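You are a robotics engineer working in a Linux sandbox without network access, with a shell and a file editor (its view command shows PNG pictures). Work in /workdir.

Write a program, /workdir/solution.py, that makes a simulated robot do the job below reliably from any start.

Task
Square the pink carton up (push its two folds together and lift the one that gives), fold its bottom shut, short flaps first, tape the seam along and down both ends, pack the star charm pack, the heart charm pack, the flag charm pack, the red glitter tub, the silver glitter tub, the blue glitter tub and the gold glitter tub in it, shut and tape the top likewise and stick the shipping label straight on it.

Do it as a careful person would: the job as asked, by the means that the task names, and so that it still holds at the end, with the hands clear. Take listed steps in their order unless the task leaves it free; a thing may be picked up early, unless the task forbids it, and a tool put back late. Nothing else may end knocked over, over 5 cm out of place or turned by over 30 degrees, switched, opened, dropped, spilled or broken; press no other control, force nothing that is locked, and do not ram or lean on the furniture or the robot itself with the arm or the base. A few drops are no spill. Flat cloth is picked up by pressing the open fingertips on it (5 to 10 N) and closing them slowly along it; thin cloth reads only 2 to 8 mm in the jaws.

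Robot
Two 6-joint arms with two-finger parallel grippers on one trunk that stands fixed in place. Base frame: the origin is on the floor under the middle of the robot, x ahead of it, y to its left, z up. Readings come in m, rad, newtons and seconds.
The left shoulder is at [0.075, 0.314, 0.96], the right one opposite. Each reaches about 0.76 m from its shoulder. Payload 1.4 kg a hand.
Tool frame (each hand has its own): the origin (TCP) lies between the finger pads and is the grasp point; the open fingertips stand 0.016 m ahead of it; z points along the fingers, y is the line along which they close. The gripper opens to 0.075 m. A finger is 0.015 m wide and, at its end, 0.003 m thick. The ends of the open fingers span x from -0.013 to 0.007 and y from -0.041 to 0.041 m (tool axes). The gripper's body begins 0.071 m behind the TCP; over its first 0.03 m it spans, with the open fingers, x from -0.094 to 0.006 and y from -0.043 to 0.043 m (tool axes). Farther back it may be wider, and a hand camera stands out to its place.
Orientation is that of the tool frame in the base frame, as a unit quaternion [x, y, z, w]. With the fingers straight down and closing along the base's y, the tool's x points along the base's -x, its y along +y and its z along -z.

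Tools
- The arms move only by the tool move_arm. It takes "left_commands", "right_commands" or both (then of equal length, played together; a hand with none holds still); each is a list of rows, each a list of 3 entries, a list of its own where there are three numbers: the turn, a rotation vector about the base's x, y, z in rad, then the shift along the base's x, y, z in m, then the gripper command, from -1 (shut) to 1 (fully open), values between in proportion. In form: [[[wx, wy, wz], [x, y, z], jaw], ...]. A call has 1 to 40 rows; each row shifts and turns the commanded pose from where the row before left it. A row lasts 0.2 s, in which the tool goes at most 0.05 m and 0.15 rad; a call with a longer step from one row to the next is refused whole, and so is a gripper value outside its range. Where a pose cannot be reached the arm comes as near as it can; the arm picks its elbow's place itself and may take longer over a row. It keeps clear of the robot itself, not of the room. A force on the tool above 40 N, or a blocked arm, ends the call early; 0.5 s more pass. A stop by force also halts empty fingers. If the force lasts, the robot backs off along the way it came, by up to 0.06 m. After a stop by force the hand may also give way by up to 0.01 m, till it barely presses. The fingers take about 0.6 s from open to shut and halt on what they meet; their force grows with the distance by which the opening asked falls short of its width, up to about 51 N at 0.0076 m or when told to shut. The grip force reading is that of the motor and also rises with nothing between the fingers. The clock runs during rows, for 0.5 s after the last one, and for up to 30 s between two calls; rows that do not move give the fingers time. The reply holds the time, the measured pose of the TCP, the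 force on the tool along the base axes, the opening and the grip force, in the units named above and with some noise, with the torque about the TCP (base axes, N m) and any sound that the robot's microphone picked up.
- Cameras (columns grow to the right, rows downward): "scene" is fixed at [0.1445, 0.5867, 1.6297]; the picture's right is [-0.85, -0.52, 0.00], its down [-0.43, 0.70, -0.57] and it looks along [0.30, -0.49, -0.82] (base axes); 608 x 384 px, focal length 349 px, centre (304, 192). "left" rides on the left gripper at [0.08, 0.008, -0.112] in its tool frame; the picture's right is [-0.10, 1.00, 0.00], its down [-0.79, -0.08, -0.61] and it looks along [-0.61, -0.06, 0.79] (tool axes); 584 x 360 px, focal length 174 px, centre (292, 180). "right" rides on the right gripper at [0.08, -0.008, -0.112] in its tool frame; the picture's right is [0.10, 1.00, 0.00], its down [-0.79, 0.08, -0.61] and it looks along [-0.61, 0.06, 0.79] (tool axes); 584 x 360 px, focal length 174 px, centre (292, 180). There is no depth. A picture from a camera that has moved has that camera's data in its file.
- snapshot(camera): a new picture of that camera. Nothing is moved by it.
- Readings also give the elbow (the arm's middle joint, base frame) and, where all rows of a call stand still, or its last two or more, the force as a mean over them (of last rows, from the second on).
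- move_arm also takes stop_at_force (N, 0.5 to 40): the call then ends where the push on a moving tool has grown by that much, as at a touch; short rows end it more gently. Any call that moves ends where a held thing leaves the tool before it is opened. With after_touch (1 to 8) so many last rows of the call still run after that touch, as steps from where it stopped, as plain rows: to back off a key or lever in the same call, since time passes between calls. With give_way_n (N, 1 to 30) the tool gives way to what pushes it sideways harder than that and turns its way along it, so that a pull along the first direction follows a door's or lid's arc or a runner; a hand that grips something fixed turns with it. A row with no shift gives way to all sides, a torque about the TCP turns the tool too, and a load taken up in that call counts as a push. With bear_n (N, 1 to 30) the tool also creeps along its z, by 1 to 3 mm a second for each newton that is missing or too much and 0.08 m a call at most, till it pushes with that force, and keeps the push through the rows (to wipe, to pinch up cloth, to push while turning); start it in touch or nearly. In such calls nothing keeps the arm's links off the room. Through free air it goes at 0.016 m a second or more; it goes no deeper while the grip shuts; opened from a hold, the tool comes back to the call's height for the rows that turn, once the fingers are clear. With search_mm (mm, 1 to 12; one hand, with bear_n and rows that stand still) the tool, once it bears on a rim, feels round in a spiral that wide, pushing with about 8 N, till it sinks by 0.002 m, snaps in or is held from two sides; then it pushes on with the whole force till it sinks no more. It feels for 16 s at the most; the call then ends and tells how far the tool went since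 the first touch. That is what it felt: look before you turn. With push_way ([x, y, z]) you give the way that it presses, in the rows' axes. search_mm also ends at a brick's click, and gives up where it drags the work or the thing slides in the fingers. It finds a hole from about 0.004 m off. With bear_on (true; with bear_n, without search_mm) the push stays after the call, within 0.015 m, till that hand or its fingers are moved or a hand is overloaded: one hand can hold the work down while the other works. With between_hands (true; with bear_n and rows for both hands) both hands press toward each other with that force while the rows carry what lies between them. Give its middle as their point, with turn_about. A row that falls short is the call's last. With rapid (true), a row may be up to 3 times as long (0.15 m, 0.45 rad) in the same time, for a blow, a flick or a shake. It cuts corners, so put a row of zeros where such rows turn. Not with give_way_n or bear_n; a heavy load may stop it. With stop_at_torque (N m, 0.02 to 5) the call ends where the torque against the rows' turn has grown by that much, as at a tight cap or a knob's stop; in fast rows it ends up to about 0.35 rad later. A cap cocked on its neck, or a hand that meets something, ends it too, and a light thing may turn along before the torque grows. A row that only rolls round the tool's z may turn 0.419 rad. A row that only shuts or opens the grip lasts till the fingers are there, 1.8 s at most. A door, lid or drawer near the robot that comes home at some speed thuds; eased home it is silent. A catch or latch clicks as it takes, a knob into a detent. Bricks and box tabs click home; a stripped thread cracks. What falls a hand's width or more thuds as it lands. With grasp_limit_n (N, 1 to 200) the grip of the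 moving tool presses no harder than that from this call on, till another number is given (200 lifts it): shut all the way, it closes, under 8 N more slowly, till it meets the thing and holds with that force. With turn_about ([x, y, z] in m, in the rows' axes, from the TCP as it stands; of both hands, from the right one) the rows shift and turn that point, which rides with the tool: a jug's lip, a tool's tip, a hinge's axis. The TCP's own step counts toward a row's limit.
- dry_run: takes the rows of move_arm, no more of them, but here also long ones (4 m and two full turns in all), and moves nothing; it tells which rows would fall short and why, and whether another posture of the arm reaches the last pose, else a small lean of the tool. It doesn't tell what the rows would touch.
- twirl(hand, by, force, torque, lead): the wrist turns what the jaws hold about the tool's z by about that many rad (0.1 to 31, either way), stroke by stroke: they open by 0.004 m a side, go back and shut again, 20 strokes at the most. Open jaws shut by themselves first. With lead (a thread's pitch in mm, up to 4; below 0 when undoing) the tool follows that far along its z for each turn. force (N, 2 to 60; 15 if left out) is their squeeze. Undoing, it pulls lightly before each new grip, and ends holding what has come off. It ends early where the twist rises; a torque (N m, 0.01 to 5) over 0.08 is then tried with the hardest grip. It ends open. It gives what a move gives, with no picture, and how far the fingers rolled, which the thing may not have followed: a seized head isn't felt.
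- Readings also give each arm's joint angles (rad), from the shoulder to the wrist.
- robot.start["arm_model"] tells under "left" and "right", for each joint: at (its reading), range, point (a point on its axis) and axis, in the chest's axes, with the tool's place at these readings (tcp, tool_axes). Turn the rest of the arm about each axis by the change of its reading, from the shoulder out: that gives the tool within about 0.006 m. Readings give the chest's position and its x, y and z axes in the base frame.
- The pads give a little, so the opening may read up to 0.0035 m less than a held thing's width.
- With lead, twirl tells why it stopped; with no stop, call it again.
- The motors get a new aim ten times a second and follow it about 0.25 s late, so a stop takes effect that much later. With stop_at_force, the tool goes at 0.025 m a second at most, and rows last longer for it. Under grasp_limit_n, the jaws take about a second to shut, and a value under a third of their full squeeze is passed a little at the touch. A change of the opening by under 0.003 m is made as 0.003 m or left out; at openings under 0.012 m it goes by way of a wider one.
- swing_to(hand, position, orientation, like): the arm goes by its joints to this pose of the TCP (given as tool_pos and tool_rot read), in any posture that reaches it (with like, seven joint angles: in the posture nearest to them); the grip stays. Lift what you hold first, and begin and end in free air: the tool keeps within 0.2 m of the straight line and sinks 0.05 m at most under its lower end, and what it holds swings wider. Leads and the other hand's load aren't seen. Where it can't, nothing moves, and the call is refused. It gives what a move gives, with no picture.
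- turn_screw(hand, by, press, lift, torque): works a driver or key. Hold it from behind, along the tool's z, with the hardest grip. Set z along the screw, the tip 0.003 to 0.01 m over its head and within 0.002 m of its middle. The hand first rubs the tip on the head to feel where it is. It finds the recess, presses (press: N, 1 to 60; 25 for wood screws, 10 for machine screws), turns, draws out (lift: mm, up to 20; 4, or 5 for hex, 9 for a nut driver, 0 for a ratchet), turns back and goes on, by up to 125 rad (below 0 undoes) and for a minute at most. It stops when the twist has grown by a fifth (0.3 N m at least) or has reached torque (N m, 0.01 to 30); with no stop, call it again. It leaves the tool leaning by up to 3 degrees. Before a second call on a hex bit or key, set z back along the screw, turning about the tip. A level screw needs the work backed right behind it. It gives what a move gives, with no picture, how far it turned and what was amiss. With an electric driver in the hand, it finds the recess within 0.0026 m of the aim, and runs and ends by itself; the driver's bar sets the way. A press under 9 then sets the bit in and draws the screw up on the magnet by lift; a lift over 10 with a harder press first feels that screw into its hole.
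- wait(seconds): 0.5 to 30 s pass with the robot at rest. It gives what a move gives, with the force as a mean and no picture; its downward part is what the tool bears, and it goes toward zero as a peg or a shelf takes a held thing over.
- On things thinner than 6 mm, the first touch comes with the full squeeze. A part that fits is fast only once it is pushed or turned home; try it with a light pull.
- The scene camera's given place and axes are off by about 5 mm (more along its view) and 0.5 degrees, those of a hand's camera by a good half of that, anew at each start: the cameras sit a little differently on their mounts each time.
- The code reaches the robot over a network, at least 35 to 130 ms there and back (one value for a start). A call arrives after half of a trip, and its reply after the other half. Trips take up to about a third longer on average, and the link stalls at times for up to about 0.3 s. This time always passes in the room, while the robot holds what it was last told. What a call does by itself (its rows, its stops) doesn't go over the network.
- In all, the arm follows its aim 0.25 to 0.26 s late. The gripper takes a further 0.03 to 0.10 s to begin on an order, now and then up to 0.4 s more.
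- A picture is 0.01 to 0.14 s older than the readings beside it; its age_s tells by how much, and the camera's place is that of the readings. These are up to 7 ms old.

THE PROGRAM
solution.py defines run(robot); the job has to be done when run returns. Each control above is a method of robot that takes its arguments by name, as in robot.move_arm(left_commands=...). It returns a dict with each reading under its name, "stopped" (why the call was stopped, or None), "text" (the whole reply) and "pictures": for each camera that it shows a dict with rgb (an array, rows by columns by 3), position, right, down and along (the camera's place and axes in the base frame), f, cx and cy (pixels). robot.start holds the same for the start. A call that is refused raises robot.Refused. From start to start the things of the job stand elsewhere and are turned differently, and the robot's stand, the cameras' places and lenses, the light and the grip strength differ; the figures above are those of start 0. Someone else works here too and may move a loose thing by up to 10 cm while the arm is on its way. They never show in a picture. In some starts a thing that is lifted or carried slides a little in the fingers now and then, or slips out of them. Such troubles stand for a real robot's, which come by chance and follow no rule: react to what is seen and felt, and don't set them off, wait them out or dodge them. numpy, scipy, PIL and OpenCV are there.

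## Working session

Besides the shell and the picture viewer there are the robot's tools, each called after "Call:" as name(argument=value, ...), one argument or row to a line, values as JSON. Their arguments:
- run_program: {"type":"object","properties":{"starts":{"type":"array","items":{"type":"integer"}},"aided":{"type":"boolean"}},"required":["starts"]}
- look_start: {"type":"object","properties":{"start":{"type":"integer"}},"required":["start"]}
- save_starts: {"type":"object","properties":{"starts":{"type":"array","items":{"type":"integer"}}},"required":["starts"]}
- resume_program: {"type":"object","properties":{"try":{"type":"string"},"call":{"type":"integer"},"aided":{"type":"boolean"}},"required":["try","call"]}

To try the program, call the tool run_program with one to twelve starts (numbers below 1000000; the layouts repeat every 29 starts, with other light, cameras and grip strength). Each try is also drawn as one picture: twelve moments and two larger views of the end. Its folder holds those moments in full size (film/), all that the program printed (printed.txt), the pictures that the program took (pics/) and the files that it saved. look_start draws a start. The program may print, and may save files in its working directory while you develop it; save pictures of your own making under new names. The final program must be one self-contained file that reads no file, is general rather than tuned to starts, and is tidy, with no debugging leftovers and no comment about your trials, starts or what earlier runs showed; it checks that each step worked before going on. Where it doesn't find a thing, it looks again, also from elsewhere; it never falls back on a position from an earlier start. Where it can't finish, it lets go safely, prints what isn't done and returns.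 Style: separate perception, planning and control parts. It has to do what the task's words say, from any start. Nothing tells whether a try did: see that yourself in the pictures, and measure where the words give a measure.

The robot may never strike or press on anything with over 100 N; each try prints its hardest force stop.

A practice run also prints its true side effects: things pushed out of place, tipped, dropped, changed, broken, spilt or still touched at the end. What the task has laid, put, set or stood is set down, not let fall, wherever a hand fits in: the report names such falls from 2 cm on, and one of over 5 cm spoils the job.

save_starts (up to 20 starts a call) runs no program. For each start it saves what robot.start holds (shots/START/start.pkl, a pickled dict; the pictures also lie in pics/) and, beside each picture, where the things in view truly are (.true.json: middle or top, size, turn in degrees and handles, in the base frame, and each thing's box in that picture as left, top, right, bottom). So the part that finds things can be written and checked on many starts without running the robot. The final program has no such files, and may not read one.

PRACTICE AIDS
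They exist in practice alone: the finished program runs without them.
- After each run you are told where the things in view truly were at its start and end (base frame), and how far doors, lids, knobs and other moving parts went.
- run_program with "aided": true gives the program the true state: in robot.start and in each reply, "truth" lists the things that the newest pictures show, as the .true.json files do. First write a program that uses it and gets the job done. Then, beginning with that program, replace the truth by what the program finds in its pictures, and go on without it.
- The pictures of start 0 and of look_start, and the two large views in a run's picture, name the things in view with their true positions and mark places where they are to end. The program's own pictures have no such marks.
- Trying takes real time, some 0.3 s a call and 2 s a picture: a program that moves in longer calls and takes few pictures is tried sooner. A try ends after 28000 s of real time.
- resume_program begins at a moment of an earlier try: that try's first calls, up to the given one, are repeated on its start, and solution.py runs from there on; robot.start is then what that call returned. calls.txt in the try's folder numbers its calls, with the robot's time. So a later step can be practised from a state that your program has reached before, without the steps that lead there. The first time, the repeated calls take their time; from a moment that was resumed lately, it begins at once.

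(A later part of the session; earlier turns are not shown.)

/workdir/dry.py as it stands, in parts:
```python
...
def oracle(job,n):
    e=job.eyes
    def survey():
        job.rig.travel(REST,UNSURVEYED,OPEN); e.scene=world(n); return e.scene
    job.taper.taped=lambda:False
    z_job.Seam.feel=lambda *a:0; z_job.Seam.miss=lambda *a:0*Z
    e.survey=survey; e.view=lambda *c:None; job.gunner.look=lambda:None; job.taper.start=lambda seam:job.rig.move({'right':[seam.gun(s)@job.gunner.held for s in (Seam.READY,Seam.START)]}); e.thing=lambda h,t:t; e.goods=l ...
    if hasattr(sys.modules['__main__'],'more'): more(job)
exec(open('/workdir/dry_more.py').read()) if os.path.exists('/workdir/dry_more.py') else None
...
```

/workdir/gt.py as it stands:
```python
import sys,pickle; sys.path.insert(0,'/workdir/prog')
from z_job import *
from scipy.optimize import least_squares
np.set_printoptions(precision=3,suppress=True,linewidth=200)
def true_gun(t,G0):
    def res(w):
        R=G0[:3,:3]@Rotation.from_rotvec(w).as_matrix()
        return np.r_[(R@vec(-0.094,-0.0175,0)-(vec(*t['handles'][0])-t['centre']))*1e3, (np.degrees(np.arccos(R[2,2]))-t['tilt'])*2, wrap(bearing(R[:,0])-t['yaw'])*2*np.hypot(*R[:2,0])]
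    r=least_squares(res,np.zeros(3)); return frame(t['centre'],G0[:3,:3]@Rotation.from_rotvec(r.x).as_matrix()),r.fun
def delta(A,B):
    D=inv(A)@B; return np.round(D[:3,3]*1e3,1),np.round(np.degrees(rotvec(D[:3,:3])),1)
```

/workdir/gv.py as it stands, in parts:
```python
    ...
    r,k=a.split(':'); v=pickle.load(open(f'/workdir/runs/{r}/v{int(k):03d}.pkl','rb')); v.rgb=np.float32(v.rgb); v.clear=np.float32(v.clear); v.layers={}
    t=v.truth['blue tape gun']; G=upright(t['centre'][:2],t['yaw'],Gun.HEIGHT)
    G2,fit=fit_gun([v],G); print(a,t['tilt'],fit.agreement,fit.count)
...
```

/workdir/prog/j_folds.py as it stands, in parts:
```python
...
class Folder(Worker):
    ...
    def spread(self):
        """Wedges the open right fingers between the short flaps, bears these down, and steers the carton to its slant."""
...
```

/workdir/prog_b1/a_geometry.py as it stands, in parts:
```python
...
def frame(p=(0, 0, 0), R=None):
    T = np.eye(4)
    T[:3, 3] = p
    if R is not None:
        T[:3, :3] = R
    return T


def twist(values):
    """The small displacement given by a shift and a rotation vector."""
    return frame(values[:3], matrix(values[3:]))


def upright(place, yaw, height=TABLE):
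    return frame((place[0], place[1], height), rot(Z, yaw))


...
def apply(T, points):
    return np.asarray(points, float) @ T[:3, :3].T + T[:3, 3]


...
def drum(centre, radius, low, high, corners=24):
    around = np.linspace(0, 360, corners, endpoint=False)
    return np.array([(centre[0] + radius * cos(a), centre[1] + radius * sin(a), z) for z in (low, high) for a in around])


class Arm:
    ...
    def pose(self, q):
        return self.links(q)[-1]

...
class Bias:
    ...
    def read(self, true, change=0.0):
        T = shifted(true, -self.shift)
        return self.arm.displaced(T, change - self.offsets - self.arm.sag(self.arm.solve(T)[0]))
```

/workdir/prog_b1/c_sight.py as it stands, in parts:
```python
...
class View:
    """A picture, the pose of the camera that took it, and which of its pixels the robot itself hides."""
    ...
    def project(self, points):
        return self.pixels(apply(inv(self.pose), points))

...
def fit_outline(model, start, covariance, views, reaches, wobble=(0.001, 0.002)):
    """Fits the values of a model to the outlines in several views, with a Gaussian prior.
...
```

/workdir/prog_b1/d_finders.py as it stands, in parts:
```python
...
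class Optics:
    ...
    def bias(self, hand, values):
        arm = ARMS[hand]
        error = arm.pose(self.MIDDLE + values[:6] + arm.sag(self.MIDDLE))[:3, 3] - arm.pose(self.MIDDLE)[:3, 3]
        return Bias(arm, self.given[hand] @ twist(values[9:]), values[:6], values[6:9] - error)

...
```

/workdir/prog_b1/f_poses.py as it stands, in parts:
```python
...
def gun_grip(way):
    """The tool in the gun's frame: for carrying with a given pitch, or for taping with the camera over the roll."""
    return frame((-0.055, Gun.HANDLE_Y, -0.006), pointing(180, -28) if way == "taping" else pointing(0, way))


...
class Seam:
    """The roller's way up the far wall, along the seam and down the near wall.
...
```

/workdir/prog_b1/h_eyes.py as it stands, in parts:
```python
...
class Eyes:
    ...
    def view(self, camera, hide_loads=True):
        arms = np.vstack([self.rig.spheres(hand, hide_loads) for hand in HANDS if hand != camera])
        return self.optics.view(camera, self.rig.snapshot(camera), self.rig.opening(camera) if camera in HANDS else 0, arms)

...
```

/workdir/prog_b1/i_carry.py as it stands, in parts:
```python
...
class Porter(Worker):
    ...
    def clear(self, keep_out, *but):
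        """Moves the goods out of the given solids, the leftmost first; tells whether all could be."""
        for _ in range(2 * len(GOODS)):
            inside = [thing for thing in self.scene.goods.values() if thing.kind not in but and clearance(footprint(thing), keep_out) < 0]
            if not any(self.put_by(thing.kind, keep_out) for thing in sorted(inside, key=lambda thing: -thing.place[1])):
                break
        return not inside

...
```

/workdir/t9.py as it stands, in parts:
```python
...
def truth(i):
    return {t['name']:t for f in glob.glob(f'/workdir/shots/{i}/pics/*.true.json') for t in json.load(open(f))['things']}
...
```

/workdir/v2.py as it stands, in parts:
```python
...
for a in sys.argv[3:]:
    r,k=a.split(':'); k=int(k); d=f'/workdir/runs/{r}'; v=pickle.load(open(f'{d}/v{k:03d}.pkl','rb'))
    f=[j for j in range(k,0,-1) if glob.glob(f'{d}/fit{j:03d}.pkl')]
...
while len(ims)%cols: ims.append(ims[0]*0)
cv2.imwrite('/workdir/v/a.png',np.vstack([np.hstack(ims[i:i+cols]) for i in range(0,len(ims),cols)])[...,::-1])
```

```bash
cd /workdir; cat > tl.sh <<'E'
#!/bin/bash
# tl.sh RUN_startS from to: compact taping log
awk -v a=$2 -v b=$3 '/^\[/{t=substr($1,2)+0} t>=a&&t<=b' runs/$1/printed.txt | grep -h 'start:\|press:\|steady\|tape:\|heard\|TROUBLE' | sed -E "s/ [lrfb][bt]f=(90|89|88|87)//g; s/ [lrb]w=[0-9]*//g; s/ r\([-0-9,]*\)//; s/ w2[0-9]//; s/ G\([-0-9,]*\)//; s/ dG\([-0-9,]*\)//; s/press:[0-9]* //; s/ t90//; s/ *! \{'heard': '(.*)'\}/   \1/" | cut -c1-130 | awk '/^   /{printf " %s",$1;next}{printf "\n%s",$0}'
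E
chmod +x tl.sh; ./tl.sh 058_start4 370 425; echo; ./tl.sh 058_start2 440 500
```

```text
[374] start:61 e(0,-1,-8) F(7,0,-3) R(136,-6,-62) Rt(141,4,-65) | C(492,-78,866) y148
[375] start:62 l(384,-102,934) e(1,1,-2) F(0,0,15) w38 R(142,-2,-59) Rt(143,8,-62) | C(492,-78,866) y148
[376] e(0,1,6) F(8,-3,-2) R(125,4,-48) Rt(123,14,-50) | C(492,-78,866) y148 rip
[377] e(1,2,6) F(10,-5,-2) R(126,8,-48) Rt(123,16,-51) | C(492,-77,866) y148
[378] e(1,2,6) F(9,-4,-5) R(126,7,-48) Rt(123,16,-51) | C(492,-77,866) y148 rip
[379] e(2,2,6) F(5,-3,-7) R(126,9,-22) Rt(124,20,-26) | C(492,-77,867) y148 rip
[380] e(1,1,2) F(4,-3,-7) R(126,6,-4) Rt(123,15,-8) | C(491,-77,867) y148 rip
[382] e(-2,1,0) F(0,-2,-3) R(120,2,7) Rt(116,9,5) | C(492,-77,866) y148
[383] e(2,-4,-4) F(7,0,0) R(111,-7,9) Rt(113,0,5) | C(492,-77,866) y148 rip
[384] e(2,-2,2) F(4,-1,3) R(83,-1,12) Rt(84,8,11) | C(492,-77,866) y148 rip
[386] e(-2,1,1) F(4,0,3) R(40,0,12) Rt(43,9,11) | C(492,-77,866) y148
[388] steady:75 l(456,-70,961) e(2,4,0) F(-6,3,-2) w0 R(40,0,13) Rt(41,9,11) | C(492,-77,866) y148
[390] steady:77 l(449,-74,930) e(-6,0,-6) F(0,2,19) w0 R(39,0,12) Rt(43,9,11) | C(491,-78,866) y148 rip,
[392] e(-2,2,1) F(3,1,3) R(-4,2,12) Rt(-1,11,11) | C(491,-78,866) y148 rip
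[394] e(-2,2,1) F(2,2,4) R(-42,4,12) Rt(-40,13,10) | C(491,-78,866) y148 rip
[396] e(1,0,1) F(1,-1,4) R(-72,1,13) Rt(-70,9,10) | C(491,-78,866) y148 rip
[398] e(-1,-1,-1) F(1,-2,2) R(-102,-1,13) Rt(-98,9,11) | C(491,-78,866) y148
[399] e(-1,3,0) F(1,-2,-7) R(-124,4,9) Rt(-120,14,7) | C(491,-78,866) y148
[400] e(-1,1,0) F(1,0,-4) R(-122,2,10) Rt(-120,12,6) | C(491,-78,866) y148
[400] e(0,-2,0) F(0,0,-2) R(-122,-3,9) Rt(-117,7,8) | C(491,-78,866) y148
[402] e(1,1,7) F(-2,0,2) R(-122,3,5) Rt(-118,13,5) | C(491,-78,866) y148
[402] e(1,1,7) F(-2,2,3) R(-121,4,5) Rt(-118,14,5) | C(491,-78,866) y148
[403] e(1,1,6) F(-4,5,4) R(-122,5,4) Rt(-119,15,4) | C(491,-78,866) y148
[404] e(1,2,6) F(-8,8,5) R(-120,7,3) Rt(-116,15,4) | C(493,-79,866) y149
[406] e(3,2,20) F(-12,5,14) R(-108,10,0) Rt(-106,14,4) | C(502,-78,866) y151
[407] e(3,15,37) F(-14,10,19) R(-104,41,-6) Rt(-104,17,4) | C(502,-78,866) y151
[408] e(7,15,42) F(-11,7,16) R(-103,51,-5) Rt(-106,19,4) | C(502,-78,866) y151
[410] e(12,14,44) F(-11,5,16) R(-102,59,-6) Rt(-107,19,3) | C(502,-78,866) y151
[411] e(12,16,44) F(-10,4,15) R(-103,60,-6) Rt(-109,20,3) | C(502,-78,866) y151
[412] e(13,16,43) F(-10,5,15) R(-101,59,-7) Rt(-107,21,3) | C(502,-78,866) y151 snap
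[413] tape:99 e(9,13,28) F(0,1,1) R(-113,41,-23) Rt(-115,0,-20) | C(502,-78,866) y151
[415] tape:100 l(458,-74,984) e(3,0,-2) F(-3,1,-2) w0 e(-1,2,0) F(-1,-3,-8) R(-132,3,37) Rt(-133,-43,41) | C(502,-79,866) y151

[447] start:61 e(-1,-1,-7) F(7,-2,-2) R(136,-5,-61) Rt(142,-16,-61) | C(491,-72,866) y148
[448] start:62 l(382,-94,934) e(0,0,-2) F(0,-1,10) w38 R(141,-1,-57) Rt(142,-13,-60) | C(491,-72,866) y148
[450] e(1,1,5) F(8,-3,-1) R(126,5,-49) Rt(124,-8,-53) | C(491,-72,866) y148 rip
[451] e(1,1,5) F(9,-4,-2) R(129,5,-49) Rt(126,-8,-53) | C(491,-72,866) y148
[452] e(1,2,5) F(8,-4,-4) R(128,6,-49) Rt(124,-8,-53) | C(490,-72,867) y148 rip
[453] e(2,3,5) F(5,-3,-7) R(128,9,-23) Rt(122,-3,-28) | C(490,-71,867) y148 rip
[454] e(2,2,3) F(6,-2,-6) R(126,6,-3) Rt(122,-8,-8) | C(489,-71,868) y148
[456] e(0,-2,-3) F(6,-3,-4) R(124,-3,4) Rt(122,-19,0) | C(489,-71,868) y148
[457] e(1,-6,-4) F(7,-1,2) R(112,-11,8) Rt(112,-28,6) | C(489,-71,866) y148
[459] e(4,-4,2) F(4,0,4) R(86,-2,12) Rt(88,-16,10) | C(489,-71,866) y148
[461] e(-2,1,1) F(3,0,3) R(39,0,12) Rt(41,-14,10) | C(489,-71,866) y148
[463] steady:75 l(456,-61,960) e(2,4,-1) F(-6,3,-1) w0 R(39,0,13) Rt(41,-15,10) | C(490,-71,866) y148
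[465] steady:77 l(449,-65,930) e(-5,0,-6) F(-1,2,17) w0 R(38,0,12) Rt(39,-15,10) | C(489,-71,866) y148 snap,
[467] e(-3,2,1) F(4,0,3) R(-4,1,12) Rt(-3,-12,9) | C(489,-71,866) y148 rip
[470] e(-2,1,1) F(1,2,4) R(-42,3,12) Rt(-41,-11,9) | C(489,-71,866) y148 rip
[472] e(-2,0,1) F(0,-1,3) R(-75,0,12) Rt(-74,-12,9) | C(489,-71,866) y148 rip
[473] e(0,-1,-1) F(1,-3,0) R(-102,-1,12) Rt(-100,-16,10) | C(489,-71,866) y148
[475] e(-3,4,0) F(1,-4,-6) R(-127,6,7) Rt(-126,-7,4) | C(489,-71,866) y148
[476] e(-1,1,0) F(0,-1,-5) R(-122,1,9) Rt(-118,-12,7) | C(489,-71,866) y148
[477] e(0,0,0) F(-1,-2,-6) R(-119,0,11) Rt(-117,-12,10) | C(489,-72,866) y148
[478] e(1,-2,2) F(1,-1,-3) R(-119,-3,13) Rt(-117,-15,11) | C(489,-72,866) y148
[479] e(1,-1,1) F(2,-1,-4) R(-120,-3,12) Rt(-117,-16,10) | C(489,-72,866) y148
[480] e(0,-1,0) F(1,1,-3) R(-123,-1,9) Rt(-121,-13,7) | C(489,-72,866) y148
[481] e(0,1,4) F(-2,1,-2) R(-126,3,-2) Rt(-126,-10,-5) | C(489,-72,866) y148 rip
[483] e(-1,3,1) F(-6,3,-3) R(-128,5,-7) Rt(-127,-8,-9) | C(489,-72,866) y148 rip
[484] e(-2,0,1) F(-4,1,-1) R(-127,-2,-26) Rt(-123,-15,-27) | C(491,-72,866) y149 rip
[486] e(-1,0,-1) F(-6,2,-2) R(-127,-2,-54) Rt(-124,-14,-55) | C(491,-72,866) y149 snap
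[487] e(1,1,0) F(-3,4,-7) R(-125,3,-53) Rt(-124,-10,-55) | C(492,-72,866) y149
[489] tape:99 e(-1,-1,-3) F(0,-2,-5) R(-145,-1,-56) Rt(-145,-11,-60) | C(492,-72,866) y149
[490] tape:100 l(459,-66,985) e(5,-1,-1) F(-1,1,-2) w0 e(-2,3,2) F(1,-2,-6) R(-160,7,37) Rt(-160,-9,30) | C(491,-68,866) y150
```

```bash
cd /workdir; grep -n "^== \|TROUBLE" runs/058_start2/printed.txt | cut -c1-70 | sed -n 5,40p | tr '\n' ';'; ./tl.sh 058_start2 1335 1382 | cut -c1-100; echo; ./tl.sh 058_start2 1430 1500 | cut -c1-100
```

```text
84:== 4 square the carton up: t=207.6 call 152;173:## TROUBLE call 318 t=382 tape the bottom: the carton is not seen ;252:## TROUBLE call 446 t=513 tape the bottom: the tape doesn't lie al;323:== 9 tape the bottom: t=635.2 call 574;351:== 10 lay the carton on its side: t=688.2 call 637;398:== 13 pack 1 of the goods: t=791.5 call 711;424:== 14 pack 2 of the goods: t=842.9 call 744;450:== 15 pack 3 of the goods: t=893.9 call 777;476:== 16 pack 4 of the goods: t=950.3 call 810;502:== 17 pack 5 of the goods: t=1002.1 call 843;528:== 18 pack 6 of the goods: t=1059.2 call 876;537:## TROUBLE call 885 t=1075 pack 7 of the goods: the arm was stoppe;556:== 19 pack 7 of the goods: t=1128.3 call 923;594:## TROUBLE call 986 t=1190 start the top's first long flap: the lo;715:## TROUBLE call 1215 t=1392 tape the top: the tape doesn't lie alo;788:== 23 tape the top: t=1511.9 call 1339;802:== 24 put the gun back: t=1531.2 call 1355;811:## TROUBLE call 1382 t=1554 stick the label on: the label has stay;819:## TROUBLE call 1397 t=1569 stick the label on: the label can't be;833:## TROUBLE call 1436 t=1600 stick the label on: the label has stay;834:TROUBLE stick the label on : the label has stayed on its feeder @ ;
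[1336] steady:77 l(443,-77,855) e(-7,2,-6) F(-1,3,19) w0 R(39,1,13) Rt(43,-10,11) | C(486,-87,792) y
[1338] e(-2,2,1) F(2,1,2) R(-2,2,12) Rt(-1,-9,9) | C(486,-87,792) y-37 rip,
[1341] e(-3,0,1) F(0,-1,3) R(-41,0,12) Rt(-39,-9,9) | C(486,-87,792) y-37 rip
[1343] e(0,-1,0) F(0,0,3) R(-71,-1,12) Rt(-69,-10,10) | C(486,-87,792) y-37 rip
[1345] e(-1,-2,-1) F(2,-4,1) R(-101,-2,13) Rt(-98,-11,10) | C(486,-87,792) y-37
[1346] e(-2,5,1) F(1,-4,-6) R(-127,8,8) Rt(-124,-2,4) | C(486,-87,792) y-37
[1347] e(-1,2,0) F(1,-3,-4) R(-123,3,10) Rt(-119,-7,6) | C(486,-87,792) y-37
[1348] e(0,0,0) F(1,-1,-6) R(-118,0,12) Rt(-114,-11,9) | C(486,-87,792) y-37
[1349] e(1,-2,0) F(2,-3,-3) R(-120,-3,12) Rt(-117,-13,9) | C(486,-87,792) y-37
[1350] e(1,-2,0) F(1,-3,-4) R(-119,-4,12) Rt(-115,-13,10) | C(486,-87,792) y-37
[1351] e(1,-1,1) F(1,0,-6) R(-121,-2,11) Rt(-118,-11,8) | C(486,-87,792) y-37
[1352] e(1,0,6) F(-1,1,2) R(-121,2,5) Rt(-118,-7,3) | C(486,-87,792) y-37
[1354] e(1,0,6) F(-2,1,4) R(-121,3,4) Rt(-118,-7,3) | C(486,-87,792) y-37
[1354] e(1,1,5) F(-2,0,4) R(-122,3,4) Rt(-120,-6,1) | C(486,-87,792) y-37
[1356] e(0,3,5) F(-10,8,6) R(-122,6,1) Rt(-117,-6,3) | C(486,-87,792) y-37
[1357] e(2,5,18) F(-13,6,14) R(-114,11,-1) Rt(-109,-7,5) | C(492,-89,792) y-35
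[1359] e(5,17,33) F(-15,11,23) R(-109,39,-9) Rt(-110,-6,4) | C(492,-89,792) y-35
[1360] e(12,18,41) F(-10,10,21) R(-106,55,-7) Rt(-112,-6,4) | C(492,-89,792) y-35 snap
[1362] tape:99 e(4,2,11) F(2,-3,0) R(-116,9,-37) Rt(-124,-63,-29) | C(492,-89,792) y-35
[1364] tape:100 l(453,-78,910) e(3,0,-2) F(0,0,-2) w0 e(0,4,2) F(2,0,-7) R(-141,9,38) Rt(-149,-68,44
## TROUBLE call 1215 t=1392 tape the top: the tape doesn't lie along the seam and down the wall ['ta


[1438] start:61 e(-3,-2,-8) F(6,-1,-3) R(134,-8,-62) Rt(142,-14,-63) | C(491,-87,792) y-34
[1439] start:62 l(378,-100,858) e(-4,4,-3) F(-6,7,20) w39 R(140,-4,-59) Rt(144,-14,-62) | C(491,-87,
[1440] e(1,3,5) F(8,-3,-4) R(124,6,-49) Rt(124,-3,-53) | C(491,-87,792) y-34 snap,
[1441] e(2,3,6) F(8,-5,-4) R(127,8,-48) Rt(124,-3,-53) | C(491,-87,792) y-34
[1442] e(2,3,6) F(3,-3,-6) R(128,7,-48) Rt(126,-3,-52) | C(491,-87,792) y-34 rip
[1444] e(3,3,4) F(4,-3,-7) R(128,11,-24) Rt(125,-1,-29) | C(491,-87,792) y-34 rip
[1445] e(3,2,4) F(7,-2,-6) R(128,8,-2) Rt(123,-4,-6) | C(491,-87,792) y-34 rip
[1446] e(-1,2,1) F(8,-2,2) R(119,4,8) Rt(118,-8,3) | C(491,-87,792) y-34
[1448] e(1,-5,-4) F(6,-1,0) R(112,-9,8) Rt(116,-22,6) | C(491,-87,792) y-34 rip
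[1449] e(4,-3,2) F(4,-1,3) R(87,-1,12) Rt(90,-12,10) | C(491,-87,792) y-34 rip
[1451] e(-2,2,1) F(3,0,2) R(40,1,12) Rt(40,-10,9) | C(491,-87,792) y-34
[1453] steady:75 l(458,-74,885) e(3,4,-2) F(-5,4,1) w0 R(40,1,13) Rt(42,-10,9) | C(491,-87,792) y-34
[1455] steady:77 l(448,-76,856) e(-7,2,-6) F(-2,3,18) w0 R(40,0,12) Rt(42,-10,9) | C(491,-87,792) y-
[1458] e(-2,1,1) F(3,1,2) R(-2,1,12) Rt(1,-8,10) | C(491,-87,792) y-34 rip
[1460] e(-2,2,1) F(1,0,2) R(-41,3,12) Rt(-39,-6,9) | C(491,-87,792) y-34 rip
[1462] e(0,-1,1) F(1,0,2) R(-71,0,12) Rt(-68,-11,10) | C(491,-87,792) y-34 rip
[1464] e(-1,-2,-1) F(1,-3,1) R(-100,-2,13) Rt(-97,-12,9) | C(491,-87,792) y-34
[1465] e(-3,5,1) F(1,-4,-6) R(-127,8,8) Rt(-124,-4,4) | C(491,-87,792) y-34
[1466] e(-1,2,0) F(0,-5,-5) R(-122,2,8) Rt(-119,-7,5) | C(491,-87,792) y-34
[1467] e(0,1,0) F(0,3,-4) R(-116,1,13) Rt(-114,-8,11) | C(491,-87,792) y-34
[1468] e(1,-2,0) F(0,-3,-4) R(-118,-3,11) Rt(-113,-13,10) | C(491,-87,792) y-34
[1469] e(0,-1,1) F(0,-2,-3) R(-119,-3,12) Rt(-116,-10,9) | C(491,-87,792) y-34
[1470] e(1,-2,1) F(0,4,-4) R(-120,-2,11) Rt(-117,-11,9) | C(491,-87,792) y-34
[1471] e(1,2,6) F(-2,1,0) R(-124,5,1) Rt(-123,-3,-3) | C(491,-87,792) y-34
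[1472] e(-1,1,-1) F(-1,-2,-5) R(-127,2,-8) Rt(-124,-6,-10) | C(491,-87,792) y-34 rip
[1474] e(-2,2,-2) F(-5,8,-3) R(-128,2,-11) Rt(-126,-7,-12) | C(491,-87,792) y-34 rip
[1475] e(-2,2,-1) F(-4,2,-1) R(-128,-1,-27) Rt(-125,-10,-29) | C(491,-87,792) y-34 rip
[1477] e(-1,1,0) F(-6,4,-2) R(-128,-1,-51) Rt(-126,-9,-54) | C(491,-87,792) y-34 snap
[1478] e(0,1,3) F(-6,3,-5) R(-128,4,-50) Rt(-124,-5,-52) | C(491,-87,792) y-34
[1479] tape:99 e(0,0,1) F(0,-4,-4) R(-146,0,-51) Rt(-146,-8,-58) | C(491,-87,792) y-34
[1481] tape:100 l(458,-77,908) e(3,1,-4) F(2,-2,-1) w0 e(0,3,1) F(2,1,-6) R(-161,7,37) Rt(-160,-7,29
```

```bash
cd /workdir; for a in "16 352 378" "16 432 450" "25 392 412" "25 460 480" "25 535 552" "22 518 536" "7 446 464" "7 515 532" "7 596 616"; do set -- $a; echo; echo -n "--- $a"; awk -v a=$2 -v b=$3 '/^\[/{t=substr($1,2)+0} t>=a&&t<=b' runs/058_start$1/printed.txt | grep -h 'press:\|heard\|back_off' | sed -E "s/ [lrfb][bt]f=(90|89|88|87)//g; s/ [lrb]w=[0-9]*//g; s/ [lr]\([-0-9,]*\) e\([-0-9,]*\)//g; s/ w[0-9]+//g; s/ G\([-0-9,]*\)//; s/press:[0-9]* //; s/ t90//; s/ *! \{'heard': '(.*)'\}/   \1/" | cut -c1-110 | awk '/^   /{printf " {%s}",$1 $2;next}{printf "\n%s",$0}'; done
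```

```text
--- 16 352 378
[362] F(10,-2,-1) R(120,6,-50) dG(1,-5,1) Rt(122,-6,-55) | C(549,-74,866) y147
[362] F(5,-3,-4) R(123,8,-49) dG(2,-5,0) Rt(122,-6,-56) | C(549,-74,866) y147
[363] F(2,-3,-8) R(125,8,-49) dG(2,-5,0) Rt(122,-6,-55) | C(549,-74,866) y147
[364] F(6,-4,-6) R(127,8,-48) dG(2,-5,0) Rt(122,-6,-55) | C(549,-73,867) y147
[365] F(5,-4,-6) R(126,9,-48) dG(1,-5,0) Rt(121,-5,-54) | C(549,-73,867) y147 {rip}
[368] back_off:45 F(-4,4,-2) F(-7,1,-9) R(121,-9,12) dG(-1,-5,2) Rt(124,-22,9) | C(536,-72,866) y144 bbf=52 fb {snap}
--- 16 432 450
[440] F(8,-3,-2) R(120,4,-53) dG(-1,0,0) Rt(119,1,-58) | C(535,-72,867) y144
[441] F(4,-2,-5) R(123,7,-51) dG(2,0,0) Rt(121,5,-57) | C(535,-72,867) y144
[442] F(2,-3,-7) R(123,7,-51) dG(1,0,0) Rt(120,6,-56) | C(535,-71,867) y144
[443] F(3,-4,-6) R(124,8,-49) dG(1,0,-1) Rt(118,5,-55) | C(534,-71,867) y144
[444] F(7,-4,-3) R(124,8,-49) dG(1,0,-1) Rt(118,5,-55) | C(534,-71,868) y144 {rip}
[447] back_off:45 F(0,1,-2) F(-6,1,-8) R(120,-12,9) dG(2,0,1) Rt(121,-10,7) | C(520,-63,866) y142 bbf=53 fbf=5 {snap}
--- 25 392 412
[400] F(9,-2,-3) R(121,6,-52) dG(1,-6,0) Rt(121,-17,-55) | C(545,-74,867) y140
[401] F(7,-3,-4) R(124,7,-50) dG(1,-6,0) Rt(121,-17,-55) | C(545,-74,867) y140
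[402] F(6,-4,-5) R(125,7,-50) dG(1,-7,0) Rt(121,-17,-54) | C(545,-74,867) y140
[403] F(1,-5,-7) R(125,7,-47) dG(0,-6,0) Rt(119,-18,-51) | C(544,-73,869) y140
[404] F(11,-6,-2) R(123,6,-50) dG(-1,-6,-1) Rt(117,-18,-55) | C(542,-73,866) y139 {rip}
[407] back_off:45 F(-2,2,-3) F(-7,0,-9) R(114,-12,9) dG(1,-6,1) Rt(114,-34,5) | C(533,-73,866) y135 bbf=52 fbf {snap}
--- 25 460 480
[468] F(8,-1,-1) R(121,6,-51) dG(1,-11,0) Rt(121,-27,-57) | C(532,-71,867) y135
[469] F(9,-4,-1) R(123,7,-51) dG(2,-11,0) Rt(122,-26,-57) | C(532,-71,867) y135
[470] F(9,-3,-2) R(124,7,-50) dG(0,-11,0) Rt(122,-27,-57) | C(531,-71,867) y135
[471] F(-1,-5,-8) R(124,7,-48) dG(0,-11,0) Rt(120,-27,-54) | C(530,-70,868) y135
[472] F(1,-6,-6) R(123,8,-48) dG(2,-10,0) Rt(118,-24,-56) | C(530,-70,869) y134
[474] back_off:45 F(0,0,-2) F(-6,0,-8) R(115,-4,15) dG(1,-10,2) Rt(116,-36,8) | C(518,-69,866) y128 bbf=53 fbf
--- 25 535 552
[543] F(7,-2,-3) R(122,7,-49) dG(2,-7,0) Rt(123,-14,-54) | C(518,-69,867) y128 btf=3
[544] F(7,-4,-2) R(124,8,-49) dG(2,-7,0) Rt(123,-15,-54) | C(518,-69,867) y128 btf=3
[545] F(7,-4,-3) R(125,9,-48) dG(0,-7,0) Rt(121,-15,-53) | C(517,-69,868) y128 btf=3
[546] F(8,-6,-4) R(124,10,-48) dG(0,-7,0) Rt(120,-14,-53) | C(516,-68,868) y128 btf=3
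[547] F(9,-6,-2) R(124,11,-47) dG(2,-6,0) Rt(121,-11,-54) | C(516,-67,869) y128 btf=3 {rip}
[550] back_off:45 F(-1,-1,-2) F(-6,0,-8) |  {snap}
--- 22 518 536
[527] F(10,-2,-1) R(122,5,-54) dG(1,1,0) Rt(120,8,-60) | C(547,-81,866) y147
[528] F(7,-3,-3) R(124,8,-53) dG(0,1,0) Rt(122,8,-60) | C(547,-81,866) y147
[528] F(2,-2,-7) R(125,8,-52) dG(1,1,-1) Rt(120,8,-58) | C(547,-80,867) y147
[529] F(13,-4,-1) R(126,9,-52) dG(1,1,-1) Rt(119,8,-59) | C(547,-80,867) y147
[530] F(11,-4,-2) R(123,9,-53) dG(2,1,0) Rt(119,11,-60) | C(544,-78,866) y148
[533] back_off:45 F(-4,5,-3) F(-8,2,-8) R(118,-7,4) dG(-1,1,1) Rt(119,-6,0) | C(531,-71,866) y147 bbf=52 fbf=5
--- 7 446 464
[454] F(8,-1,-1) R(125,7,-48) dG(-1,0,0) Rt(122,5,-51) | C(532,-67,866) y147
[455] F(3,-3,-5) R(126,10,-48) dG(1,0,0) Rt(122,9,-51) | C(530,-65,868) y147
[456] F(4,-3,-6) R(127,9,-48) dG(1,0,-1) Rt(121,9,-51) | C(530,-65,868) y147
[457] F(8,-3,-4) R(128,10,-47) dG(1,0,-1) Rt(121,9,-51) | C(529,-65,868) y147
[458] F(11,-4,-2) R(128,10,-47) dG(1,0,-1) Rt(121,9,-51) | C(529,-64,869) y147
[460] back_off:45 F(-3,2,-3) F(-6,0,-7) R(124,-11,10) dG(0,0,1) Rt(123,-12,8) | C(516,-61,866) y146 bbf=52 fbf
--- 7 515 532
[524] F(9,-3,-2) R(122,5,-50) dG(0,0,0) Rt(123,3,-53) | C(514,-60,867) y146
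[525] F(7,-4,-4) R(125,5,-50) dG(-1,0,0) Rt(121,3,-53) | C(514,-60,867) y146
[526] F(11,-4,-2) R(125,6,-49) dG(2,0,-1) Rt(119,6,-53) | C(514,-59,867) y146
[526] F(11,-4,-2) R(126,6,-48) dG(1,0,0) Rt(121,6,-52) | C(513,-59,868) y146
[527] F(6,-4,-6) R(126,6,-48) dG(0,0,-1) Rt(120,6,-52) | C(513,-58,868) y146 {rip}
[531] back_off:45 F(0,0,-2) F(-7,2,-9) R(117,-16,7) dG(0,0,2) Rt(120,-15,7) | C(500,-52,866) y144 bbf=52 fbf=5 {snap}
--- 7 596 616
[613] F(5,-2,-4) R(117,6,-50) dG(0,2,0) Rt(118,11,-55) | C(499,-51,866) y144 {rip}
[614] F(9,-4,-2) R(120,8,-48) dG(0,2,0) Rt(119,12,-54) | C(498,-51,866) y144
[615] F(9,-2,-2) R(120,8,-48) dG(0,2,0) Rt(119,12,-54) | C(498,-51,866) y144 {rip}
[616] F(5,-2,-6) R(118,11,-23) dG(1,2,0) Rt(117,16,-28) | C(497,-50,867) y144 {rip}
```

```bash
cd /workdir; cat > gd.py <<'E'
"""collect (right held look, scene, left) triples at READY"""
import sys,glob,pickle,re; sys.path.insert(0,'/workdir/prog')
from gt import *
def load(d,k):
    v=pickle.load(open(f'{d}/v{k:03d}.pkl','rb')); v.rgb=np.float32(v.rgb); v.clear=np.float32(v.clear); v.layers={}; return v
def triples():
    for d in sorted(glob.glob('/workdir/runs/058_*')):
        for m in re.finditer(r'gun \[(\d+)\] \(\d+,-?\d+,(9\d\d|1\d\d\d)\)',open(d+'/printed.txt').read()):
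            k=int(m[1])
            try: V=[load(d,k+j) for j in range(3)]
            except Exception: continue
            if [v.camera for v in V]!=['right','scene','left']: continue
            c=pickle.load(open(f'{d}/fit{k+1:03d}.pkl','rb'))[2]
            G0=Seam(c).gun(Seam.READY); t=V[1].truth.get('blue tape gun')
            if t: yield d[-7:]+':'+str(k),V,c,true_gun(t,G0)[0]
if __name__=='__main__':
    ims=[]; S=400
    for name,V,c,G in list(triples())[:40:5]:
        for v in V[1:]:
            p=v.project(apply(G,Gun.BALLS[:,:3])); m=(p.min(0)+p.max(0))/2; h=max(np.ptp(p,axis=0))*0.75
            M=np.float32([[S/2/h,0,S/2-m[0]*S/2/h],[0,S/2/h,S/2-m[1]*S/2/h]]); im=cv2.warpAffine(np.uint8(v.rgb),M,(S,S),flags=cv2.INTER_CUBIC)
            for p in [Gun.ROLL,Gun.HANDLE,drum(Gun.ROLLER,0.01,-0.025,0.025)]:
                cv2.polylines(im,[cv2.convexHull(np.int32((v.project(apply(G,p))@M[:,:2].T+M[:,2])*16))],True,(0,255,0),1,cv2.LINE_AA,4)
            if v.camera!='scene': im=im[::-1,::-1].copy()
            cv2.putText(im,name,(4,16),0,0.5,(0,255,0),1); ims.append(im)
    while len(ims)%4: ims.append(ims[0]*0)
    cv2.imwrite('/workdir/v/a.png',np.vstack([np.hstack(ims[i:i+4]) for i in range(0,len(ims),4)])[...,::-1])
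E
python3 gd.py
```

```text
(no output)
```

View /workdir/v/a.png

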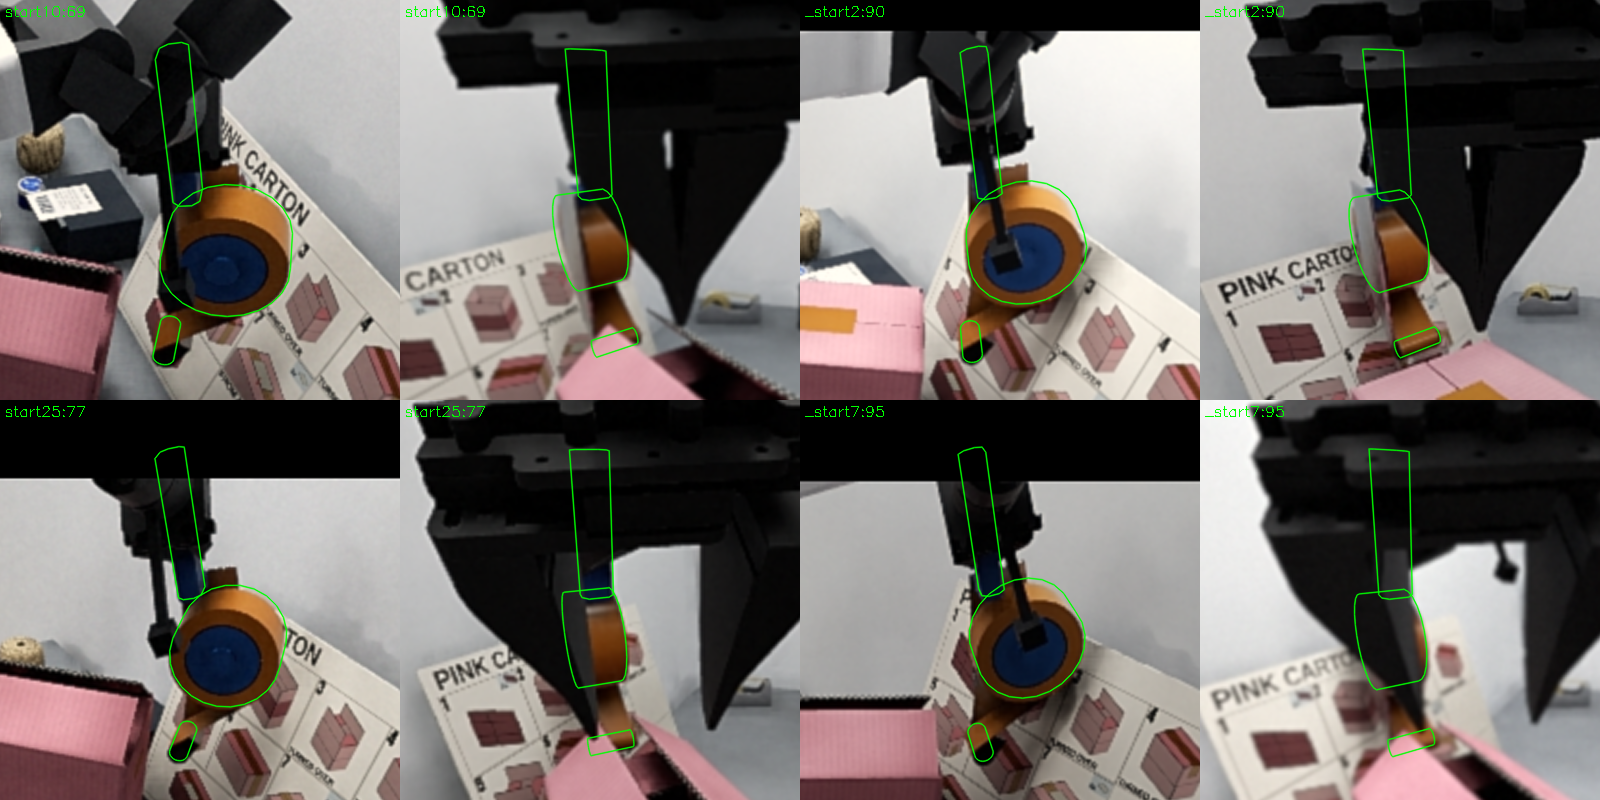

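```bash
cd /workdir; cat > gh.py <<'E'
from gd import *
def held():
    for d in sorted(glob.glob('/workdir/runs/058_*')):
        txt=open(d+'/printed.txt').read()
        for m in re.finditer(r'gun \[(\d+)\] \(\d+,-?\d+,(9\d\d|1\d\d\d)\)',txt):
            k=int(m[1])
            try: a,b=load(d,k-1),load(d,k)
            except Exception: continue
            if 'blue tape gun' not in a.truth or 'blue tape gun' not in b.truth: continue
            t=a.truth['blue tape gun']; Ga=true_gun(t,upright(t['centre'][:2],t['yaw'],Gun.HEIGHT))[0]
            Gb=true_gun(b.truth['blue tape gun'],b.pose@inv(a.pose)@Ga)[0]
            yield d[-7:].strip('_')+':'+str(k),(a,Ga),(b,Gb)
if __name__=='__main__':
    ims=[]
    for name,*pair in list(held())[:40:6]:
        for v,G in pair:
            Z_=1.3; im=cv2.resize(np.uint8(v.rgb*(0.6+0.4*v.clear[...,None])),None,fx=Z_,fy=Z_,interpolation=cv2.INTER_CUBIC)
            for p in [Gun.ROLL,Gun.CORE,Gun.HANDLE,drum(Gun.ROLLER,0.01,-0.025,0.025)]:
                cv2.polylines(im,[cv2.convexHull(np.int32((v.project(apply(G,p))+.5)*Z_*16))],True,(0,255,0),1,cv2.LINE_AA,4)
            im=im[::-1,::-1].copy(); cv2.putText(im,name,(4,16),0,0.5,(0,255,0),1); ims.append(im)
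    cv2.imwrite('/workdir/v/a.png',np.vstack([np.hstack(ims[i:i+2]) for i in range(0,len(ims),2)])[...,::-1])
    for name,(a,Ga),(b,Gb) in held():
        print(name,np.round((inv(Ga)@a.pose)[:3,3]*1e3),np.round((inv(Gb)@b.pose)[:3,3]*1e3),delta(inv(a.pose)@Ga,inv(b.pose)@Gb))
E
python3 gh.py
```

```text
start10:69 [-32.  -8. 136.] [-33.  -5. 133.] (array([-1.8,  1.1,  2.5]), array([1.5, 1.2, 0.1]))
start16:62 [-36.  -6. 128.] [-36.  -3. 128.] (array([-1.9, -2.5, -0.1]), array([-0.2,  0.8,  0.5]))
start16:77 [-39.  -9. 130.] [-39.  -7. 129.] (array([-1.7, -1.6,  1. ]), array([0.1, 0.8, 0.9]))
start2:63 [-31.  -5. 127.] [-32.  -7. 120.] (array([-2. ,  0.4,  5.8]), array([-0.9,  1.4,  0. ]))
start2:75 [-31.  -9. 127.] [-32.  -8. 121.] (array([-1.9,  0.7,  5.7]), array([0.6, 1.3, 0.9]))
start2:90 [-31.  -6. 127.] [-32.  -9. 121.] (array([-2. ,  0.1,  5. ]), array([-1.4,  1.2,  0.6]))
start2:193 [-34.  -6. 128.] [-34.  -5. 123.] (array([-2.4,  1. ,  4.5]), array([0.8, 1. , 0.7]))
start2:210 [-34.  -4. 128.] [-34.  -8. 122.] (array([-2.6,  2.1,  4.7]), array([-1.2,  1.3,  0.6]))
start22:105 [-40.  -7. 130.] [-40.  -4. 129.] (array([-2.9, -0.1, -0.3]), array([0.7, 1.5, 1.1]))
start25:65 [-30.  -4. 133.] [-30.  -8. 125.] (array([-3.3, -0.5,  7. ]), array([-2. ,  1.3,  0.4]))
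start25:77 [-30.  -5. 132.] [-42.  -7. 128.] (array([ 0.5, -0.6,  0.1]), array([-1.7,  4.9,  0.7]))
start25:91 [-29. -11. 131.] [-31.  -9. 124.] (array([-3.5, -1.2,  5.9]), array([-0.1,  2.4,  0.8]))
start4:66 [-47.  -4. 130.] [-44.  -5. 129.] (array([-4.8,  1.5,  0.9]), array([0.4, 0.8, 0.4]))
start4:81 [-41.  -6. 130.] [-40.  -4. 130.] (array([-4.2,  0.5, -0.7]), array([0.7, 1.3, 1.1]))
start7:83 [-44.  -7. 129.] [-35.  -8. 128.] (array([-10.5,   1.8,   0.7]), array([0.2, 1. , 0.5]))
start7:95 [-43.  -8. 129.] [-37.  -8. 129.] (array([-9.6,  2.7,  0.2]), array([0.8, 1.3, 1. ]))
start7:110 [-50.  -9. 131.] [-43. -11. 130.] (array([-10.1,   2. ,   0.1]), array([-0.5,  1.2,  0.5]))
```

View /workdir/v/a.png

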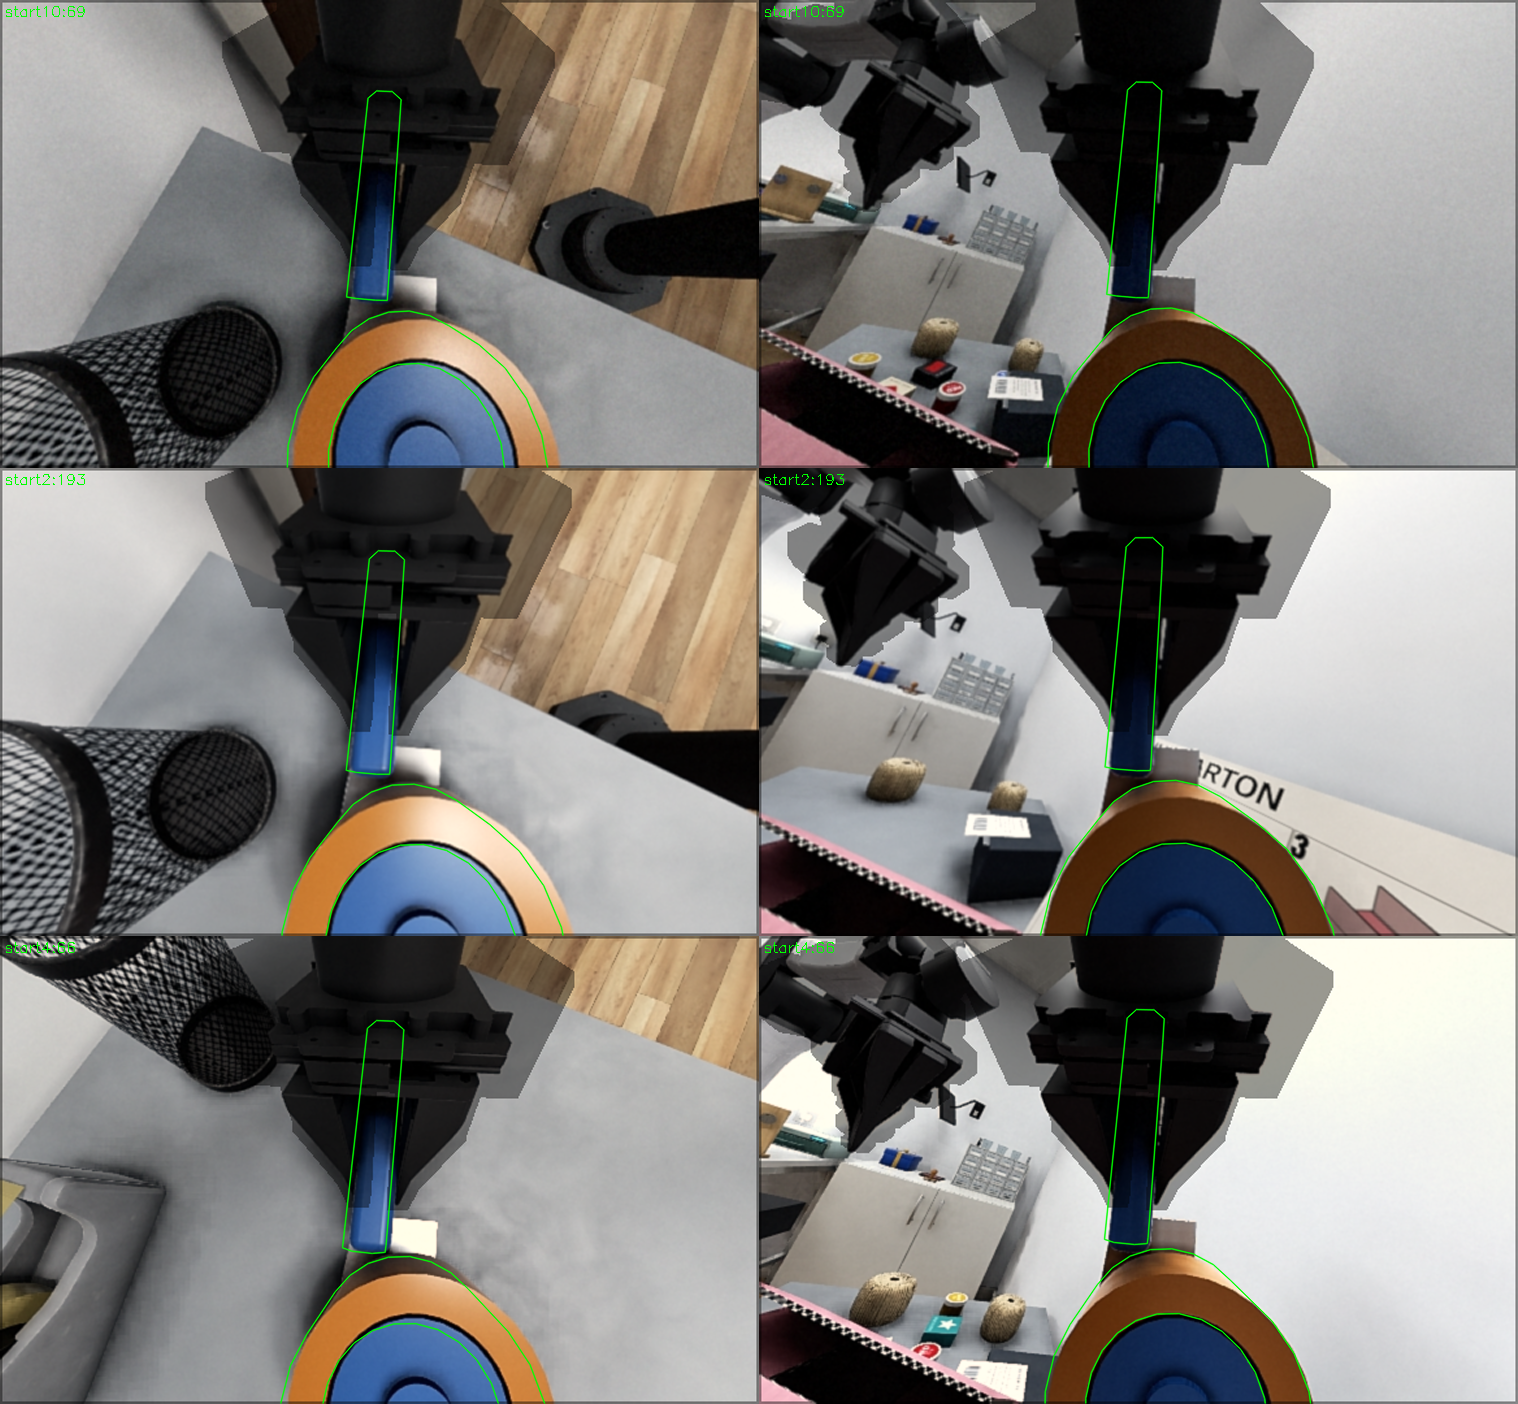

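```bash
cd /workdir; cat > gi.py <<'E'
from gh import *
def fit_core(view,guess,core):
    pivot=frame((-0.055,Gun.HANDLE_Y,0))
    model=lambda x: guess@pivot@twist(x)@inv(pivot)
    fit=fit_outline(lambda x:({'blue':[apply(model(x),core)]},[view.pose]),np.zeros(6),spread(0.006,0.003,0.004,1e-3,0.07,1e-3),[view],(20,14,9,6,4,3),(1e-4,1e-4))
    return model(fit.values),fit
import inspect; print(inspect.getsource(drum))
for name,(a,Ga),(b,Gb) in held():
    core=drum(Gun.HUB,0.0365,0.0225,0.023)
    A,fa=fit_core(a,Ga,core); B,fb=fit_core(b,b.pose@inv(a.pose)@A,core)
    D=inv(inv(a.pose)@A)@inv(b.pose)@B
    print(name,'a',*delta(Ga,A),f'{fa.agreement:.2f} {fa.count} {fb.agreement:.2f} {fb.count}','slip',*delta(np.eye(4),D),'roller',np.round((apply(D,Gun.ROLLER)-Gun.ROLLER)*1e3))
E
python3 gi.py
```

```text
def drum(centre, radius, low, high, corners=24):
    around = np.linspace(0, 360, corners, endpoint=False)
    return np.array([(centre[0] + radius * cos(a), centre[1] + radius * sin(a), z) for z in (low, high) for a in around])

start10:69 a [-1.3  2.1 -0.8] [-0.   0.4  0. ] 0.23 9 0.90 36 slip [-0.3  0.4  3.1] [ 0.  -0.5  0. ] roller [-0.  0.  4.]
start16:62 a [-0.8  1.3 -0.4] [-0.   0.3  0. ] 0.58 22 1.00 38 slip [ 0.1 -0.4  0. ] [-0.   0.5 -0. ] roller [ 0. -0. -1.]
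start16:77 a [-1.5 -0.1  0.3] [ 0.   0.2 -0. ] 0.53 20 1.00 37 slip [-0.  -0.   0.3] [ 0.   0.7 -0. ] roller [-0. -0. -1.]
start2:63 a [-1.6  2.   2.8] [-0.  -2.2  0. ] 0.24 9 0.95 35 slip [ 0.4  0.1 -0.3] [-0.   0.8 -0. ] roller [ 0.  0. -2.]
start2:75 a [-0.5  0.3 -0.3] [-0.   0.2  0. ] 0.19 7 0.86 32 slip [-0.5  1.4  3.3] [ 0.  -1.3  0. ] roller [-1.  1.  7.]
start2:90 a [0.7 0.6 0.6] [-0.  -0.5  0. ] 0.11 4 0.79 30 slip [-1.4  1.3  1.9] [-0.  -0.3  0. ] roller [-1.  1.  3.]
start2:193 a [0.3 0.1 0.2] [-0. -0.  0.] 0.14 5 0.86 31 slip [-1.5  1.7  2.9] [-0.  -1.4  0. ] roller [-2.  2.  6.]
start2:210 a [0.7 0.1 0.1] [-0. -0.  0.] 0.03 1 0.86 31 slip [-1.4  3.2  2.8] [-0.  -1.2  0. ] roller [-1.  3.  6.]
start22:105 a [-2.6  1.3 -0.8] [-0.   0.1  0. ] 0.22 8 0.27 10 slip [-0.2  0.2  0.9] [-0.  -0.3 -0. ] roller [-0.  0.  2.]
start25:65 a [0.4 2.8 2. ] [-0.  -1.6  0. ] 0.45 17 1.00 37 slip [-0.8  0.3  0.9] [-0.   0.7  0. ] roller [-1.  0. -1.]
start25:77 a [0.2 1.9 1.9] [-0.  -1.5  0. ] 0.43 16 0.94 33 slip [ 3.1  0.9 -4.7] [-0.   3.4  0. ] roller [  3.   1. -13.]
start25:91 a [-0.1  1.   2.7] [-0.  -1.6  0. ] 0.46 17 1.00 37 slip [-0.5  0.2  0.2] [-0.   1.4 -0. ] roller [-1.  0. -3.]
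start4:66 a [-2.7  2.8  0.1] [-0.  -0.6  0. ] 0.86 30 0.97 34 slip [ 0.2  0.2 -0.5] [-0.   0.3  0. ] roller [ 0.  0. -1.]
start4:81 a [-2.3  2.4  0.5] [-0.  -0.5  0. ] 0.64 23 1.00 36 slip [ 0.1  0.5 -0.8] [0.  0.9 0. ] roller [ 0.  1. -3.]
start7:83 a [-7.8  2.5  2.4] [-0. -2.  0.] 0.27 10 0.14 5 slip [ 0.8  0.7 -0.8] [-0.   0.7  0. ] roller [ 1.  1. -3.]
start7:95 a [-7.5  3.3  2.1] [-0.  -1.9  0. ] 0.27 10 0.21 8 slip [0.5 0.8 1.7] [ 0.  -0.7  0. ] roller [0. 1. 4.]
start7:110 a [-8.5  2.4  2.2] [-0.  -1.6  0. ] 0.44 16 0.06 2 slip [0.4 0.6 0.5] [-0.  -0.2  0. ] roller [0. 1. 1.]
```

```bash
cd /workdir; cat > gi.py <<'E'
from gh import *
View.COLOURS['bluish']=((-4.0,-0.04),(0.08,3.0),(-1.0,0.0,1.0))
def fit_core(view,guess,core,colour):
    pivot=frame((-0.055,Gun.HANDLE_Y,0))
    model=lambda x: guess@pivot@twist(x)@inv(pivot)
    fit=fit_outline(lambda x:({colour:[apply(model(x),core)]},[view.pose]),np.zeros(6),spread(0.008,0.002,0.003,1e-3,0.04,1e-3),[view],(30,20,14,9,6,4,3),(1e-3,2e-3))
    return model(fit.values),fit
for name,(a,Ga),(b,Gb) in held():
    ck=pickle.load(open(sorted(glob.glob('/workdir/runs/058_'+name.split(':')[0]+'/ck_*'))[0],'rb')); mount=ck['hands']['right'].bias.mount
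    G0=b.pose@inv(mount)@inv(gun_grip('taping'))
    err=lambda G:np.round((apply(inv(G)@Gb,Gun.ROLLER)-Gun.ROLLER)*1e3)
    print(name,'none',err(G0),end='')
    for colour in ('blue','bluish'):
        B,fb=fit_core(b,G0,drum((0.037,0.012),0.0365,0.0235,0.024),colour)
        print(' |',err(B),f'{fb.agreement:.2f}',np.round(fb.values[[0,1,2,4]]*[1e3,1e3,1e3,57],1),end='')
    print(np.round(b.rgb[40,300]),np.round(a.rgb[40,300]))
E
python3 gi.py
```

```text
Traceback (most recent call last):
  File "/workdir/gi.py", line 9, in <module>
    ck=pickle.load(open(sorted(glob.glob('/workdir/runs/058_'+name.split(':')[0]+'/ck_*'))[0],'rb')); mount=ck['hands']['right'].bias.mount
AttributeError: Can't get attribute 'Refused' on <module '__main__' from '/workdir/gi.py'>
```

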